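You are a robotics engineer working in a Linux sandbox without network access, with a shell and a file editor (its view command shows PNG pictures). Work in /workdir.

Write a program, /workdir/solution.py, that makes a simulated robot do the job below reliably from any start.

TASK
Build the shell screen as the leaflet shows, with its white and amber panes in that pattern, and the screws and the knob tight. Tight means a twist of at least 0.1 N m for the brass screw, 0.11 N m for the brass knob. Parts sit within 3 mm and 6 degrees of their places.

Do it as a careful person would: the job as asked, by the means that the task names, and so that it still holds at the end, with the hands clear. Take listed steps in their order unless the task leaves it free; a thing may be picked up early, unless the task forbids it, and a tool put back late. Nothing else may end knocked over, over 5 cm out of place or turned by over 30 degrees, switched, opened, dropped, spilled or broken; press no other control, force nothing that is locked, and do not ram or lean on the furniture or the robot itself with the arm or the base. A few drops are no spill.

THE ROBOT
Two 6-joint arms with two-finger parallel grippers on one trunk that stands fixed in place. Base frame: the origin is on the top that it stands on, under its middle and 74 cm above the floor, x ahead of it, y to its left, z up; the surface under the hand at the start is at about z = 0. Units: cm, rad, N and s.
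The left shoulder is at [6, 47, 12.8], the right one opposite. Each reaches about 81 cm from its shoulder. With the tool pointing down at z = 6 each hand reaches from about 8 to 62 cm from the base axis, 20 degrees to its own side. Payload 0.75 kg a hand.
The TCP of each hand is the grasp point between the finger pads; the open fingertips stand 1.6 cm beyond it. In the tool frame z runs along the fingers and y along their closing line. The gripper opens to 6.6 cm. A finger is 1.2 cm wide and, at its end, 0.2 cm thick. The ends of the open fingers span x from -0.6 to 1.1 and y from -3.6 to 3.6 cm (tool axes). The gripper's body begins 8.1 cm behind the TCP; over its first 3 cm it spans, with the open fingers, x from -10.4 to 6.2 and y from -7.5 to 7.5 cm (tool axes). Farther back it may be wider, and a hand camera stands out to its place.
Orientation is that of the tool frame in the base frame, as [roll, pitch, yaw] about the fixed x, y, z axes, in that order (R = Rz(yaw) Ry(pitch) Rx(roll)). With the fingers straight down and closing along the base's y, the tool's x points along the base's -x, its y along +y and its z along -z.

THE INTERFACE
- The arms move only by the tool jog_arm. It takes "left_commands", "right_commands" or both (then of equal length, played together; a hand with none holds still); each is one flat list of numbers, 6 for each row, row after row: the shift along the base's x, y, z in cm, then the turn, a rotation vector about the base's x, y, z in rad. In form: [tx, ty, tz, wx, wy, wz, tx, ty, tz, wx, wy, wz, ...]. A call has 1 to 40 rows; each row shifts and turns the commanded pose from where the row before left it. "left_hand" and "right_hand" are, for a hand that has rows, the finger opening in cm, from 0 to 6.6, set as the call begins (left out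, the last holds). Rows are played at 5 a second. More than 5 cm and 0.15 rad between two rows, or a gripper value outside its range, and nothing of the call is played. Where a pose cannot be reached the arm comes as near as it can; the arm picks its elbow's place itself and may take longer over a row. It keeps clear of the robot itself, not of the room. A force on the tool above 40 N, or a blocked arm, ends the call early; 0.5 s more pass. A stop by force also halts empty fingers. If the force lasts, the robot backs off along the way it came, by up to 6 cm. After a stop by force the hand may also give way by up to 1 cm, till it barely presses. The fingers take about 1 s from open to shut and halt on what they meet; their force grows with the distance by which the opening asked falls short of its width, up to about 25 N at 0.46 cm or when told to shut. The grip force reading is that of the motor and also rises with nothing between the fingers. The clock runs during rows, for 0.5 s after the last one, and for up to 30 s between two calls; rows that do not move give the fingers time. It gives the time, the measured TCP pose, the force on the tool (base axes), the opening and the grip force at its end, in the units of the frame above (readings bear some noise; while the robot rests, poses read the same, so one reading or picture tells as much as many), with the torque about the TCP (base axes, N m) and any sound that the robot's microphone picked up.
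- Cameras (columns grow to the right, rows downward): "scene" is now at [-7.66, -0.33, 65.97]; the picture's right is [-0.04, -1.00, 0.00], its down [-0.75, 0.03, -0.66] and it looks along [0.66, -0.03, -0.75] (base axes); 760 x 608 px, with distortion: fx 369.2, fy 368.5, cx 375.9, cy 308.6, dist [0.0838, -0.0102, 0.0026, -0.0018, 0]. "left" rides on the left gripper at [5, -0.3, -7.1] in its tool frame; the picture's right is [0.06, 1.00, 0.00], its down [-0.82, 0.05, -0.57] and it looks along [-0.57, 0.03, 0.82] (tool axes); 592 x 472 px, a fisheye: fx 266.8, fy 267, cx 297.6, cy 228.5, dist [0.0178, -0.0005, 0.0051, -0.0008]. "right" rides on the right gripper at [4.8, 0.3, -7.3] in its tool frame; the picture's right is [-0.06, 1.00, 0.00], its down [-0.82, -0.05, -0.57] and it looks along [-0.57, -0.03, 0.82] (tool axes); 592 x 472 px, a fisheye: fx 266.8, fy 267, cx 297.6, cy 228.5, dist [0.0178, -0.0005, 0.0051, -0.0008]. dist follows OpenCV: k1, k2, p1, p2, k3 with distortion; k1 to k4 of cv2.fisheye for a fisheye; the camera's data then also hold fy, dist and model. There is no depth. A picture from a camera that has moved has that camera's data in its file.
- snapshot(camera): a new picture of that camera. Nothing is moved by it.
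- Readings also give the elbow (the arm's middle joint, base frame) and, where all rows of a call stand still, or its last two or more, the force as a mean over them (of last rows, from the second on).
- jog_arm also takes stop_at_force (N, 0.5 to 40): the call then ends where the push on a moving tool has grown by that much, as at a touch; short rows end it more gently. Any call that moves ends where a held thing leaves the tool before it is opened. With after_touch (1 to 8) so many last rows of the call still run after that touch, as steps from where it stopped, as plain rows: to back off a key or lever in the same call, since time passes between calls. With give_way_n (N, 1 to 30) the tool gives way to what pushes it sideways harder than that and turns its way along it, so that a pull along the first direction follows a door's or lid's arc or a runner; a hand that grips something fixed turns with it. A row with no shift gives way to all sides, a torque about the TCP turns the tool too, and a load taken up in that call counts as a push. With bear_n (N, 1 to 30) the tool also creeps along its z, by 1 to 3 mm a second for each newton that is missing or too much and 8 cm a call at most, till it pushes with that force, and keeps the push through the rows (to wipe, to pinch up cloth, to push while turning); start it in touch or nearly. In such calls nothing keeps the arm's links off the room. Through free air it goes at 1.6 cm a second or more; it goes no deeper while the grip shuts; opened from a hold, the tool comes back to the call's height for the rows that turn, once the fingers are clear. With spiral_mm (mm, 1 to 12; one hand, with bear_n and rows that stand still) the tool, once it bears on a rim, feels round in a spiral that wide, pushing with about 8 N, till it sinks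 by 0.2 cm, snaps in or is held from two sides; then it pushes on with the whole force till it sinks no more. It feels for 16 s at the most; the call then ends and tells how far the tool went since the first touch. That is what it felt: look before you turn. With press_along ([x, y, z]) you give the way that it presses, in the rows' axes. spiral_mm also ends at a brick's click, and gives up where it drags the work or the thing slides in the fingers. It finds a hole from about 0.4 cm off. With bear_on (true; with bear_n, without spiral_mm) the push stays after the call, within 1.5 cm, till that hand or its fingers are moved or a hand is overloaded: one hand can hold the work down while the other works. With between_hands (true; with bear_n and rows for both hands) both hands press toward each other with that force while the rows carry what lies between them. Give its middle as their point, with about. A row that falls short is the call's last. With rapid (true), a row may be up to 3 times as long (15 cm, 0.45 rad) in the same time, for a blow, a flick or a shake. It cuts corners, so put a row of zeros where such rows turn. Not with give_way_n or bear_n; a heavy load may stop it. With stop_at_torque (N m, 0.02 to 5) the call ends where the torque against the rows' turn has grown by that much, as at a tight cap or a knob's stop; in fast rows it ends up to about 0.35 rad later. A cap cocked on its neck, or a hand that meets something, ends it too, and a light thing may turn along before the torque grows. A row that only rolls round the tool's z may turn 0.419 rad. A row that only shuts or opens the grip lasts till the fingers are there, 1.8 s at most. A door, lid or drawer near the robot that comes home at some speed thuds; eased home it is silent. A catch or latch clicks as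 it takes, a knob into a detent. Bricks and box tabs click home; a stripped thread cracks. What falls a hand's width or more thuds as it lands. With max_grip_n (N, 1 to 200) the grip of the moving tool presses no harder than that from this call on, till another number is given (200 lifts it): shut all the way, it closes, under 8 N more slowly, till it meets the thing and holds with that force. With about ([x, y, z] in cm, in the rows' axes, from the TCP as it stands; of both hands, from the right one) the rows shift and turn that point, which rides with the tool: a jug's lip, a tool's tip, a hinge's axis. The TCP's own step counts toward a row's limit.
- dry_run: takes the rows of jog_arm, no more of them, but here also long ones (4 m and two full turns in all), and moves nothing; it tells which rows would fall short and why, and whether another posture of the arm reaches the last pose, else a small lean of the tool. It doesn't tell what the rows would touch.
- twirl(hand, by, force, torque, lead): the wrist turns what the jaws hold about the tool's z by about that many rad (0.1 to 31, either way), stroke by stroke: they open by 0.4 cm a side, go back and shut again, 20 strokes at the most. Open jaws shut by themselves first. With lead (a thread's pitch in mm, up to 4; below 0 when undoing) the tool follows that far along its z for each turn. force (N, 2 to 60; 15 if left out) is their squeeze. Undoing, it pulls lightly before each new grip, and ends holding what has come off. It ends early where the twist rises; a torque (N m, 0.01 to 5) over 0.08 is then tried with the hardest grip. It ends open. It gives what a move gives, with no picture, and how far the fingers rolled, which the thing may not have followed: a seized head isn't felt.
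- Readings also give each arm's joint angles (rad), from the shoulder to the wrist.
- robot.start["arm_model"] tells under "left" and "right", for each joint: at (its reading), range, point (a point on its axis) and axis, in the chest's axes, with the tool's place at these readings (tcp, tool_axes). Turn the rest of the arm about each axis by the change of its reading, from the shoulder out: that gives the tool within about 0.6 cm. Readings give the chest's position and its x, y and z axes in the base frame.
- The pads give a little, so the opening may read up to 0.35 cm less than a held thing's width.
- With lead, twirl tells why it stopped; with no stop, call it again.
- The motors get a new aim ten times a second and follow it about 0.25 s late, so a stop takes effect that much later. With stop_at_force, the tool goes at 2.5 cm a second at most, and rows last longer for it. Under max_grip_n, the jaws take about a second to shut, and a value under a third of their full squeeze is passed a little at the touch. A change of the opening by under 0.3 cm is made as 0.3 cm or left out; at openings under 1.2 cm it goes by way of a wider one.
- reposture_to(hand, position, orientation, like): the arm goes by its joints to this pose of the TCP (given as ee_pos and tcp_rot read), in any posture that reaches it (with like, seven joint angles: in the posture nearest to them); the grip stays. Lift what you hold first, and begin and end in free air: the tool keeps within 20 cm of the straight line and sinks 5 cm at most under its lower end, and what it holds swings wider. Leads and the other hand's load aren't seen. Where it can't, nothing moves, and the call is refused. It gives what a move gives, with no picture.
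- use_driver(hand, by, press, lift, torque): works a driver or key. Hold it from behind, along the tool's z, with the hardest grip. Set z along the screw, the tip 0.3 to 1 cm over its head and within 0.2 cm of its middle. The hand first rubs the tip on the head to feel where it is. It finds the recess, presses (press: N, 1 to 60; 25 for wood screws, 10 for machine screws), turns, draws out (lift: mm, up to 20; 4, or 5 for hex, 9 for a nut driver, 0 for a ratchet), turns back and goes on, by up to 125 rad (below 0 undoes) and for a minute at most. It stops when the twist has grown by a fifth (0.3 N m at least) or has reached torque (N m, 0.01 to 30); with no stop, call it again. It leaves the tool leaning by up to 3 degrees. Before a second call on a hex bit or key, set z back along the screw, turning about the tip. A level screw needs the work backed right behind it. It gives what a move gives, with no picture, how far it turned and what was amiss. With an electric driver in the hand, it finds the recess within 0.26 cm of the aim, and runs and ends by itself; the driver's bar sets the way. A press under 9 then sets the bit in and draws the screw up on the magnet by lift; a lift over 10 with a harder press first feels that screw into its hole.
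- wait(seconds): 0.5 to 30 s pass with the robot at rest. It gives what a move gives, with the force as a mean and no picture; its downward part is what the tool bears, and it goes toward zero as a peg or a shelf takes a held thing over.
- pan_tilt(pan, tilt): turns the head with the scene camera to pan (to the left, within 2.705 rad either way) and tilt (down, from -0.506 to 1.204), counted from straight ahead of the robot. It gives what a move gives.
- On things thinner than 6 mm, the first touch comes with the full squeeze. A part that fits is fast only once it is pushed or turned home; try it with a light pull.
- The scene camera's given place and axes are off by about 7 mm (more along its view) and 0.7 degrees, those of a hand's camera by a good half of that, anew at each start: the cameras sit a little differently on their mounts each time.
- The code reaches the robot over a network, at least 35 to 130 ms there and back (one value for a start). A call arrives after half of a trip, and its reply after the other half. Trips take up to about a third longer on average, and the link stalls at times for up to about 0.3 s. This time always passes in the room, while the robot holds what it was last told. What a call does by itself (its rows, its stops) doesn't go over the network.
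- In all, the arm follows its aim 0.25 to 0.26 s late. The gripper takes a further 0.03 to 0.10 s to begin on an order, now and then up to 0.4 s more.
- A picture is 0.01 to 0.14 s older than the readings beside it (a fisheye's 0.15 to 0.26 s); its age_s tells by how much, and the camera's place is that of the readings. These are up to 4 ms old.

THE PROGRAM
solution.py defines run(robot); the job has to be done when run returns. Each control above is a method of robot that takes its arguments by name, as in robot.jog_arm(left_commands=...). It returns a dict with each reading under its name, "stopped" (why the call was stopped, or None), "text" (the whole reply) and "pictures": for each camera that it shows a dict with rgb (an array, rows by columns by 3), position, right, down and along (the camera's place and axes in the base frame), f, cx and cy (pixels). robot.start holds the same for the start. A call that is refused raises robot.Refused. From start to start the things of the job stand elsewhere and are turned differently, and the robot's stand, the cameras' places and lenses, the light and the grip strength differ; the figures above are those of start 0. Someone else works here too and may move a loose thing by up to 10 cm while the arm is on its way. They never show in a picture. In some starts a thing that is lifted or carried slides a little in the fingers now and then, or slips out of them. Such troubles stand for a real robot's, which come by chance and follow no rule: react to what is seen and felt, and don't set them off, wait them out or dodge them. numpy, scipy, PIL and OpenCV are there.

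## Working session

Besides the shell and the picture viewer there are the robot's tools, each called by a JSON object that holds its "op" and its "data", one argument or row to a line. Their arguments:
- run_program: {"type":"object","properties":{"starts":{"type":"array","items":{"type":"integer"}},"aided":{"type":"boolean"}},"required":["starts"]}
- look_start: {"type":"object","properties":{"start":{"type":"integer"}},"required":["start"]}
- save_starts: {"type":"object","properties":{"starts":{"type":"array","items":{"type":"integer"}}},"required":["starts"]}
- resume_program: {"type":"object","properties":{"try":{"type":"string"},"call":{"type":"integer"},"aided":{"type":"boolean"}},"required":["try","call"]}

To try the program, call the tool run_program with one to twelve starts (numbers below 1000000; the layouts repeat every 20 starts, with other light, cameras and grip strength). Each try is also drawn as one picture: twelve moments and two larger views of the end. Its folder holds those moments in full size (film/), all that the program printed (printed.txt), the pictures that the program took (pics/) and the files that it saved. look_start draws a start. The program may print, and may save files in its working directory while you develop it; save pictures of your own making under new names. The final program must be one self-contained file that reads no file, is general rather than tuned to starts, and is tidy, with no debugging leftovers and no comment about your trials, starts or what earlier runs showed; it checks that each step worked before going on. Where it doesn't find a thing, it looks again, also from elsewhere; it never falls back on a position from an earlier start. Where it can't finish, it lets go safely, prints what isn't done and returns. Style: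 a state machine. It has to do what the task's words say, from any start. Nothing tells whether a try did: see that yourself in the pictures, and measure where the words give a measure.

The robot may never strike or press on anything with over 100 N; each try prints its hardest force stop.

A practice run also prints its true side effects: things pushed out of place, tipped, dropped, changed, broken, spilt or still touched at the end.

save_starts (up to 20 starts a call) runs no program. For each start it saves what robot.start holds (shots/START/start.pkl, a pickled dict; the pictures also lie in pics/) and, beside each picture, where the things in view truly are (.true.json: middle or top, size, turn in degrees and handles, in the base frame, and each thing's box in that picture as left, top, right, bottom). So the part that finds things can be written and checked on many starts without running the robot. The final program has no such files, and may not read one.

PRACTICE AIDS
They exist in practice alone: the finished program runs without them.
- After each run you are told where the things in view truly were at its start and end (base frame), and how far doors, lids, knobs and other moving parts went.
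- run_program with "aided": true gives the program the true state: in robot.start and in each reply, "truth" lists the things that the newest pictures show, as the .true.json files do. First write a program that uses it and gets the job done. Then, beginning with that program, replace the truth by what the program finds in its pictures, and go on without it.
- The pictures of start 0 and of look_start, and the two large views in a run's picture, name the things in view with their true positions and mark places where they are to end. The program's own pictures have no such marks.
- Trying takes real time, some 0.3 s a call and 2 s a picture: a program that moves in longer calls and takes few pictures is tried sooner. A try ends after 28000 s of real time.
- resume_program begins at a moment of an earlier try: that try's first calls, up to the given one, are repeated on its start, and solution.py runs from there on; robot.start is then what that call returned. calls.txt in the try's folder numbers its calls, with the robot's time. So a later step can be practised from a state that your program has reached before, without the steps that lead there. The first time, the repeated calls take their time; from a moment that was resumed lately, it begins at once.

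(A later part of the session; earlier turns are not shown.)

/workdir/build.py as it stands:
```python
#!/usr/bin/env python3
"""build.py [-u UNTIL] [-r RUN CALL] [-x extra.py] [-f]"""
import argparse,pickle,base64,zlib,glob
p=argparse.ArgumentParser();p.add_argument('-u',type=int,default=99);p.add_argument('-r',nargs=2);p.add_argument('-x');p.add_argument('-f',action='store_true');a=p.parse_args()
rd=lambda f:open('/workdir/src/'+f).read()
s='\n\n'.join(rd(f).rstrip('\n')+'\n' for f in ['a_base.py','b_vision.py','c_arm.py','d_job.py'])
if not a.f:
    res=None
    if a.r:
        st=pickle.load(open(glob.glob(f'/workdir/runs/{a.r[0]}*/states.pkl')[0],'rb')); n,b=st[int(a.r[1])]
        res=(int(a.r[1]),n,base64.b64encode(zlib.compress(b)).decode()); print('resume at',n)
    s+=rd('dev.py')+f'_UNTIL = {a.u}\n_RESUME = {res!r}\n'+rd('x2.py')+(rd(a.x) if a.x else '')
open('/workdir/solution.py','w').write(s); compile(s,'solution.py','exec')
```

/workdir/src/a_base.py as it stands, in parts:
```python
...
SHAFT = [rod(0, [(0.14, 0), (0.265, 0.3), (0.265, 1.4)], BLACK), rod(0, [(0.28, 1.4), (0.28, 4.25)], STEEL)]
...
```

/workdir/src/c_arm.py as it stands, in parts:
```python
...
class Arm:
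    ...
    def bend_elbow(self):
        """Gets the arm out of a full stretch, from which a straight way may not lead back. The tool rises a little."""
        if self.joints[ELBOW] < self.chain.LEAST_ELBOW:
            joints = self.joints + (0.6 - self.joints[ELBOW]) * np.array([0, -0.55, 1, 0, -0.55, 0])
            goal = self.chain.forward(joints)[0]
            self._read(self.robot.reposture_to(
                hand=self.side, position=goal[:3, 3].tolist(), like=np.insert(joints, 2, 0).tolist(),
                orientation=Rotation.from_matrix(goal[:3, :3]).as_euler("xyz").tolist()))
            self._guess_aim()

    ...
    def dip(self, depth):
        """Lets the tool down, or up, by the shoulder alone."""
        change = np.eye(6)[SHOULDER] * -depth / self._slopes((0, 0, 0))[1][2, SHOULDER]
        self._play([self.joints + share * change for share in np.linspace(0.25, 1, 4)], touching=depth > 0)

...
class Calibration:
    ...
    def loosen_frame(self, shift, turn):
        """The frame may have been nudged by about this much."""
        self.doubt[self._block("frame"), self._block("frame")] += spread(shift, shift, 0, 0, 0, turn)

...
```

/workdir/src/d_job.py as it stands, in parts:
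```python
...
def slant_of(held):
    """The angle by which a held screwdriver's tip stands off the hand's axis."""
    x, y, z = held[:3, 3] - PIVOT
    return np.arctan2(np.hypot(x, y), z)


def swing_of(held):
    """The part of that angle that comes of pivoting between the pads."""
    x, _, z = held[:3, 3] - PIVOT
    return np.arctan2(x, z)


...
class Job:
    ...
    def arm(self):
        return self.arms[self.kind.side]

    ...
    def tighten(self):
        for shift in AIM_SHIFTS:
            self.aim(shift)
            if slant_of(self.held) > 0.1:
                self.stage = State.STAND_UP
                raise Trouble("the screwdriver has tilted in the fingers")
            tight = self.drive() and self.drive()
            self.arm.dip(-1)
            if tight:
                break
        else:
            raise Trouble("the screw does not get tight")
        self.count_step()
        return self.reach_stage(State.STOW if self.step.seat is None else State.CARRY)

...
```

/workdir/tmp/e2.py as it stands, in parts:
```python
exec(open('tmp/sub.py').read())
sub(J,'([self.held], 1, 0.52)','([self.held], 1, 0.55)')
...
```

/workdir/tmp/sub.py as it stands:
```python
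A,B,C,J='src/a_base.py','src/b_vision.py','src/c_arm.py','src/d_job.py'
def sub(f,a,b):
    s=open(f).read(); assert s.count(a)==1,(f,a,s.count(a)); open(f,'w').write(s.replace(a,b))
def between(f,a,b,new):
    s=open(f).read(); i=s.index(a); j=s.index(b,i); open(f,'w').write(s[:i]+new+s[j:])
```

```bash
cd /workdir; grep -E "^==|^[A-Z_]+:| drive | aim |find_held|roll \(2|dip" runs/039*/printed.txt | cut -c1-230 | head -150
```

```text
== #671 t=1366 FIND step 14 screwdriver frame (23.12,-3.10,-0.01|0.1,0.1,-14.3)
== #674 t=1376 GRASP step 14 screwdriver frame (23.12,-3.10,-0.01|0.1,0.1,-14.3)
   #681 find_held held (-6.89,0.25,-1.37|-3.8,-80.7,-178.4) [([28.1, -37.1, 5.8], -8.0, 1)]
== #681 t=1387 STAND_UP step 14 screwdriver frame (23.12,-3.10,-0.01|0.1,0.1,-14.3)
   #683 find_held held (-6.88,0.25,-1.35|-9.8,-80.7,-172.7) []
   #689 find_held held (-5.57,0.18,-4.10|-1.7,-55.2,-179.8) []
   #695 find_held held (-3.08,0.16,-6.08|0.3,-25.4,178.1) [([27.0, -31.3, 6.7], 116.0, 105)]
   #701 find_held held (-0.59,0.39,-6.68|-1.9,-3.6,176.0) []
   #707 find_held held (0.65,0.64,-6.65|-2.8,7.3,-172.1) []
   #713 find_held held (0.03,0.34,-6.62|-1.1,2.0,-170.8) [([25.3, -28.9, 6.8], -63.0, 68)]
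== #713 t=1460 CARRY step 14 screwdriver frame (23.12,-3.10,-0.01|0.1,0.1,-14.3)
   #717 find_held held (-0.14,0.44,-6.41|-2.0,1.6,-170.3) []
== #717 t=1470 TIGHTEN step 14 screwdriver frame (23.13,-3.04,-0.01|0.1,0.1,-14.5)
   #728 find_held held (-0.16,0.63,-6.32|-4.2,2.3,-169.9) []
   #735 aim [0 0] calls 18 foot -0.06 0.11 0.75 rot [   2.86    5.97 -169.6 ] held [0.16 0.63 6.32] [([33.4, -5.9, 17.2], 53.0, 0), ([13.0, -0.5, 17.2], 59.0, 0)]
TIGHTEN: the screwdriver has tilted in the fingers
== #735 t=1498 RECOVER step 14 screwdriver frame (23.14,-3.01,-0.01|0.1,0.1,-14.5)
== #740 t=1514 PARK step 14 screwdriver frame (23.25,-3.09,0.00|-0.0,-0.0,-14.4)
== #740 t=1514 STAND_UP step 14 screwdriver frame (23.25,-3.09,0.00|-0.0,-0.0,-14.4)
   #742 find_held held (-0.04,0.63,-6.35|-4.1,3.0,-170.2) []
   #748 find_held held (0.03,0.46,-6.53|-2.0,2.4,-169.0) []
   #754 find_held held (0.03,0.47,-6.55|-1.8,2.5,-165.5) []
   #760 find_held held (0.00,0.27,-6.52|-0.4,2.0,-164.7) []
== #760 t=1562 CARRY step 14 screwdriver frame (23.25,-3.09,0.00|-0.0,-0.0,-14.4)
   #764 find_held held (0.01,0.35,-6.51|-1.0,2.3,-164.9) [([13.5, -0.1, 24.9], -25.0, 86)]
== #764 t=1572 TIGHTEN step 14 screwdriver frame (23.20,-3.08,0.01|0.0,0.0,-14.5)
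   #769 find_held held (-0.06,0.43,-6.28|-1.7,2.3,-165.3) [([13.6, -0.1, 23.7], -27.0, 86)]
   #771 aim [0 0] calls 7 foot -0.03 0.09 0.60 rot [   2.91    3.19 -165.19] held [0.06 0.43 6.28] [([33.4, -5.9, 17.2], 53.0, 0), ([13.0, -0.5, 17.2], 59.0, 0), ([13.6, -0.1, 23.5], -31.0, 86)]
   #772 dip 1.60 (13.03,0.05,24.47|1.2,0.3,165.5) F [-0.5, -5.6, 5.2]
   #773 roll (2.85, 0.12) {'stop_at_torque': 0.16} -> True at -0.36 Tz -0.004 (13.42,-0.22,24.36|0.4,1.4,96.8) w 3.11 
   #773 drive True foot -0.03 0.04 -0.22 rot [ -2.43  -2.04 125.99] held [0.06 0.43 6.28] [([33.4, -5.9, 17.2], 53.0, 0), ([13.0, -0.5, 17.2], 42.0, 0), ([13.6, -0.7, 22.7], -93.0, 84)]
   #774 dip 0.78 (13.40,-0.24,24.34|0.4,1.5,96.9) F [-1.8, -7.4, 2.8]
   #775 roll (2.85, 0.12) {'stop_at_torque': 0.16} -> True at -0.28 Tz -0.010 (13.38,-0.25,24.35|0.4,1.6,92.1) w 3.08 
   #775 drive True foot 0.03 0.07 -0.23 rot [ -2.28  -2.08 121.24] held [0.06 0.43 6.28] [([33.4, -5.9, 17.2], 53.0, 0), ([13.0, -0.5, 17.2], 34.0, 0), ([13.5, -0.7, 22.7], -92.0, 83)]
   #776 dip -1.00 (13.34,-0.49,25.08|0.3,0.9,92.2) F [-2.7, -7.6, -7.1]
== #776 t=1594 CARRY step 15 screwdriver frame (23.20,-3.08,0.01|0.0,0.0,-14.5)
   #780 find_held held (-0.27,0.55,-6.20|-3.6,1.2,-165.3) []
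== #780 t=1602 TIGHTEN step 15 screwdriver frame (23.12,-3.10,0.00|0.0,0.0,-14.5)
   #784 find_held held (-0.31,0.55,-6.18|-3.5,1.2,-166.0) []
   #785 aim [0 0] calls 5 foot 0.04 0.10 0.54 rot [   0.91    5.21 -165.78] held [0.31 0.55 6.18] [([33.4, -5.9, 17.2], 53.0, 0), ([13.0, -0.5, 17.2], 34.0, 0)]
TIGHTEN: the screwdriver has tilted in the fingers
== #785 t=1610 RECOVER step 15 screwdriver frame (23.14,-3.11,0.00|0.0,0.1,-14.5)
== #790 t=1627 PARK step 15 screwdriver frame (23.21,-3.09,0.00|-0.0,-0.0,-14.5)
== #790 t=1627 STAND_UP step 15 screwdriver frame (23.21,-3.09,0.00|-0.0,-0.0,-14.5)
   #792 find_held held (-0.13,0.55,-6.25|-3.3,2.2,-166.2) []
   #798 find_held held (0.04,0.38,-6.13|-1.9,3.7,-165.9) []
   #804 find_held held (-0.09,0.17,-6.08|-0.4,2.3,-165.1) []
== #804 t=1661 CARRY step 15 screwdriver frame (23.21,-3.09,0.00|-0.0,-0.0,-14.5)
   #808 find_held held (-0.16,0.26,-6.01|-1.2,2.2,-165.2) []
== #808 t=1671 TIGHTEN step 15 screwdriver frame (23.20,-3.10,-0.01|-0.0,-0.0,-14.5)
   #812 find_held held (-0.22,0.33,-6.02|-1.7,2.2,-165.6) []
   #813 aim [0 0] calls 5 foot 0.03 0.08 0.35 rot [   2.67    3.2  -165.35] held [0.22 0.33 6.02] [([33.4, -5.9, 17.2], 53.0, 0), ([13.0, -0.5, 17.2], 34.0, 0)]
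   #814 dip 1.35 (33.34,-5.42,24.24|0.8,-0.0,165.6) F [-8.0, -12.5, -8.8]
   #815 roll (2.85, 0.12) {'stop_at_torque': 0.16} -> False at 2.85 Tz 0.044 (33.35,-5.91,24.08|0.4,-0.6,-111.8) w 3.05 
   #815 drive False foot -0.33 0.05 -0.23 rot [  0.46   3.79 -82.83] held [0.22 0.33 6.02] [([33.3, -6.6, 17.2], 50.0, 0), ([13.1, -0.5, 17.2], 32.0, 0)]
   #816 dip -1.00 (32.90,-6.15,25.47|0.5,0.8,-111.6) F [9.3, 11.3, 7.6]
   #820 find_held held (-0.21,0.30,-6.11|-1.5,2.1,-165.3) []
   #824 aim [0 0] calls 8 foot -0.01 0.04 0.73 rot [   2.87    2.68 -164.5 ] held [0.21 0.3  6.11] [([33.3, -6.6, 17.2], 50.0, 0), ([13.1, -0.5, 17.2], 32.0, 0)]
   #825 dip 1.73 (33.47,-5.44,24.03|0.9,-0.6,165.0) F [8.8, 13.1, 13.9]
   #826 roll (2.85, 0.12) {'stop_at_torque': 0.16} -> False at 2.84 Tz 0.044 (33.36,-6.17,24.37|0.9,-0.5,-111.4) w 3.05 
   #826 drive False foot -0.37 -0.10 -0.03 rot [  0.15   3.89 -80.84] held [0.21 0.3  6.11] [([33.3, -6.6, 17.2], 50.0, 0), ([13.1, -0.5, 17.2], 32.0, 0)]
   #827 dip -1.00 (33.13,-6.36,25.92|1.1,1.2,-111.4) F [9.5, 12.7, 7.2]
   #832 find_held held (-0.27,0.27,-6.07|-1.3,1.6,-164.9) []
   #834 aim [0.1 0. ] calls 7 foot 0.11 0.02 0.48 rot [   2.73    2.35 -164.68] held [0.27 0.27 6.07] [([33.3, -6.6, 17.2], 50.0, 0), ([13.1, -0.5, 17.2], 32.0, 0)]
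   #835 dip 1.48 (33.17,-5.95,24.40|1.0,-0.6,164.1) F [-7.7, -10.8, -3.8]
   #836 roll (2.85, 0.12) {'stop_at_torque': 0.16} -> True at 0.88 Tz -0.005 (33.69,-6.50,24.21|-0.1,0.2,0.1) w 3.02 
   #836 drive True foot 0.02 -0.06 -0.15 rot [-1.58  0.97 31.28] held [0.27 0.27 6.07] [([33.4, -6.4, 17.2], 37.0, 1), ([13.2, -0.3, 17.2], 32.0, 1)]
   #837 dip 0.85 (33.70,-6.60,24.16|-0.5,0.4,0.5) F [0.7, -0.7, 8.1]
   #838 roll (2.85, 0.12) {'stop_at_torque': 0.16} -> True at 0.98 Tz -0.004 (33.69,-6.65,24.18|-0.6,0.3,-5.7) w 3.02 
   #838 drive True foot -0.04 0.11 -0.18 rot [-1.03  0.92 25.44] held [0.27 0.27 6.07] [([33.3, -6.6, 17.2], 29.0, 0), ([13.1, -0.5, 17.2], 32.0, 0)]
   #839 dip -1.00 (33.55,-6.80,24.77|0.2,0.0,-5.6) F [0.0, 1.4, -1.5]
== #839 t=1755 STOW step 16 screwdriver frame (23.22,-3.38,-0.01|-0.0,0.0,-16.0)
== #849 t=1793 PARK step 17 knob frame (23.22,-3.38,-0.01|-0.0,0.0,-16.0)
== #849 t=1793 FIND step 17 knob frame (23.22,-3.38,-0.01|-0.0,0.0,-16.0)
== #852 t=1799 GRASP step 17 knob frame (23.22,-3.38,-0.01|-0.0,0.0,-16.0)
   #860 find_held held (0.02,0.00,-2.16|0.0,-0.8,-0.0) 
== #860 t=1811 CARRY step 17 knob frame (23.22,-3.38,-0.01|-0.0,0.0,-16.0)
   #864 find_held held (0.02,0.01,-2.05|0.1,0.1,-0.0) 
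== #864 t=1820 INSERT step 17 knob frame (23.25,-3.51,-0.01|-0.0,0.0,-16.0)
   #871 find_held held (-0.01,0.02,-2.03|0.0,0.0,-0.0) 
   #875 aim [0 0] calls 11 foot 0.03 -0.11 0.66 rot [-0.08 -0.03 -0.16] held [0.01 0.02 2.03] [([23.3, -3.7, 21.0], -137.0, 0)]
   #876 dip 1.36 (23.26,-3.37,20.51|-1.5,0.4,-16.1) F [-2.4, -2.3, -2.2]
   #878 find_held held (-0.01,0.02,-2.06|0.1,0.1,-0.0) 
== #879 t=1842 FASTEN step 17 knob frame (23.29,-3.41,-0.01|-0.0,0.0,-15.9)
   #881 roll (2.85, 0.2) {} -> False at 2.84 Tz 0.075 (23.22,-3.37,20.46|-0.0,0.5,-99.2) w 2.52 
   #888 dip 0.60 (23.22,-3.52,20.45|0.1,0.0,-134.0) F [-6.2, -14.5, -3.7]
   #889 roll (2.85, 0.2) {'stop_at_torque': 0.14} -> False at 2.84 Tz 0.043 (23.27,-3.49,20.37|0.1,0.1,-99.2) w 2.52 
   #891 dip -0.40 (23.14,-3.45,20.86|0.2,0.9,-99.2) F [4.0, 8.2, 4.1]
   #898 dip 0.60 (23.22,-3.49,20.30|0.3,-0.0,-133.6) F [-3.7, -8.6, -1.2]
   #899 roll (2.85, 0.2) {'stop_at_torque': 0.14} -> False at 2.84 Tz 0.058 (23.26,-3.47,20.20|0.3,-0.1,-99.2) w 2.49 
   #901 dip -0.40 (23.17,-3.47,20.59|0.2,0.5,-99.6) F [1.6, 1.4, -0.4]
   #908 dip 0.60 (23.23,-3.54,20.33|0.2,0.0,-133.4) F [-0.3, -2.1, 3.6]
   #909 roll (2.85, 0.2) {'stop_at_torque': 0.14} -> False at 2.85 Tz 0.068 (23.25,-3.57,20.25|0.4,-0.1,-99.3) w 2.46 
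   #911 dip -0.40 (23.17,-3.51,20.69|0.5,0.7,-99.6) F [1.3, 3.2, 0.0]
   #916 dip 0.60 (23.29,-3.47,20.11|0.3,-0.2,-133.0) F [-3.4, -8.1, 0.4]
   #917 roll (2.85, 0.2) {'stop_at_torque': 0.14} -> False at 2.85 Tz 0.029 (23.29,-3.44,20.02|0.4,-0.1,-99.3) w 2.46 
   #919 dip -0.40 (23.19,-3.47,20.19|0.2,-0.0,-99.6) F [2.6, 5.1, 0.3]
   #924 dip 0.60 (23.25,-3.48,20.15|0.3,-0.0,-133.0) F [1.3, -0.4, 4.7]
   #925 roll (2.85, 0.2) {'stop_at_torque': 0.14} -> False at 2.85 Tz 0.034 (23.30,-3.47,20.06|0.3,-0.1,-99.4) w 2.49 
   #927 dip -0.40 (23.14,-3.41,20.42|0.4,0.4,-99.3) F [4.1, 9.4, 2.9]
   #934 dip 0.60 (23.24,-3.49,20.18|0.1,0.1,-133.2) F [-0.8, -2.2, 3.1]
   #935 roll (2.85, 0.2) {'stop_at_torque': 0.14} -> False at 2.85 Tz 0.033 (23.26,-3.51,20.10|0.3,-0.1,-99.4) w 2.52 
   #937 dip -0.40 (23.10,-3.43,20.25|0.3,0.3,-99.3) F [1.8, 3.5, -0.6]
   #943 dip 0.60 (23.22,-3.54,20.09|0.2,0.0,-133.2) F [-1.1, -6.2, 0.3]
   #944 roll (2.85, 0.2) {'stop_at_torque': 0.14} -> True at -0.42 Tz -0.231 (23.27,-3.51,20.05|-0.1,0.0,87.8) w 2.46 
   #945 roll (2.85, 0.1) {'stop_at_torque': 0.14} -> True at -0.39 Tz -0.139 (23.27,-3.54,20.05|-0.0,0.1,86.2) w 2.46 
   #947 dip -0.40 (23.26,-3.49,19.95|-0.2,-0.1,86.8) F [6.0, 13.0, 5.1]
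== #948 t=2020 CHECK step 17 knob frame (23.20,-3.37,-0.01|-0.0,0.0,-16.2)
== #951 t=2030 FINISH step 18 knob frame (23.21,-3.52,-0.01|-0.0,0.0,-16.4)
```

View /workdir/runs/039_start3/film.png

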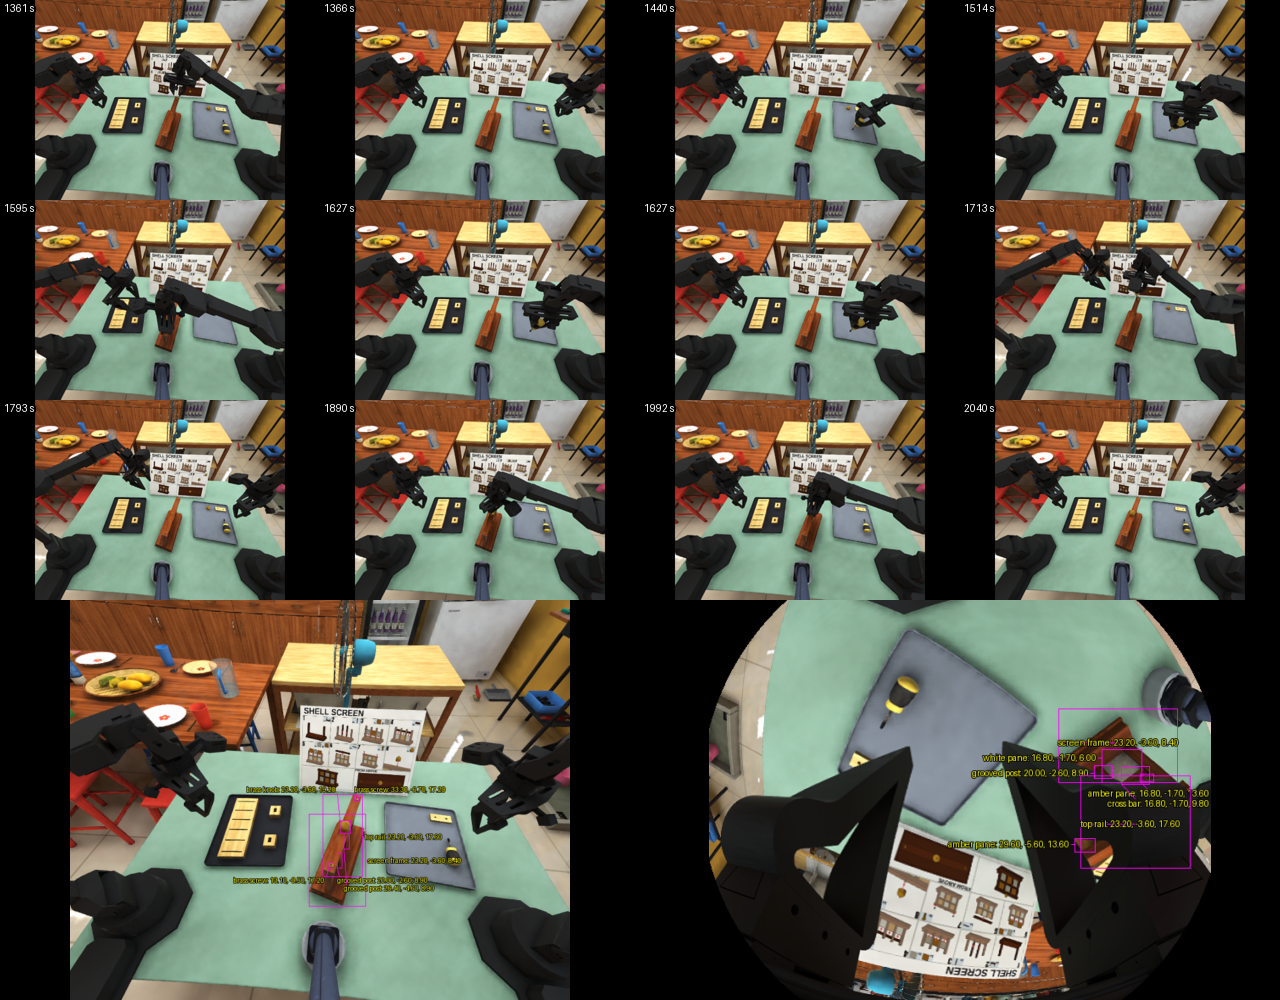

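```bash
cd /workdir; cat > tmp/e3.py <<'EOF'
exec(open('tmp/sub.py').read())
sub(C,'[0, -0.55, 1, 0, -0.55, 0]','[0, -0.8, 1, 0, -0.3, 0]')
sub(J,'if slant_of(self.held) > 0.1:','if abs(swing_of(self.held)) > 0.09 or slant_of(self.held) > 0.125:')
sub(J,'''            self.arm.dip(-1)
            if tight:''','''            self.arm.dip(-1)
            self.world.loosen_frame(0.25, 0.025)
            if tight:''')
EOF
python3 tmp/e3.py
./build.py
```

```text
(no output)
```

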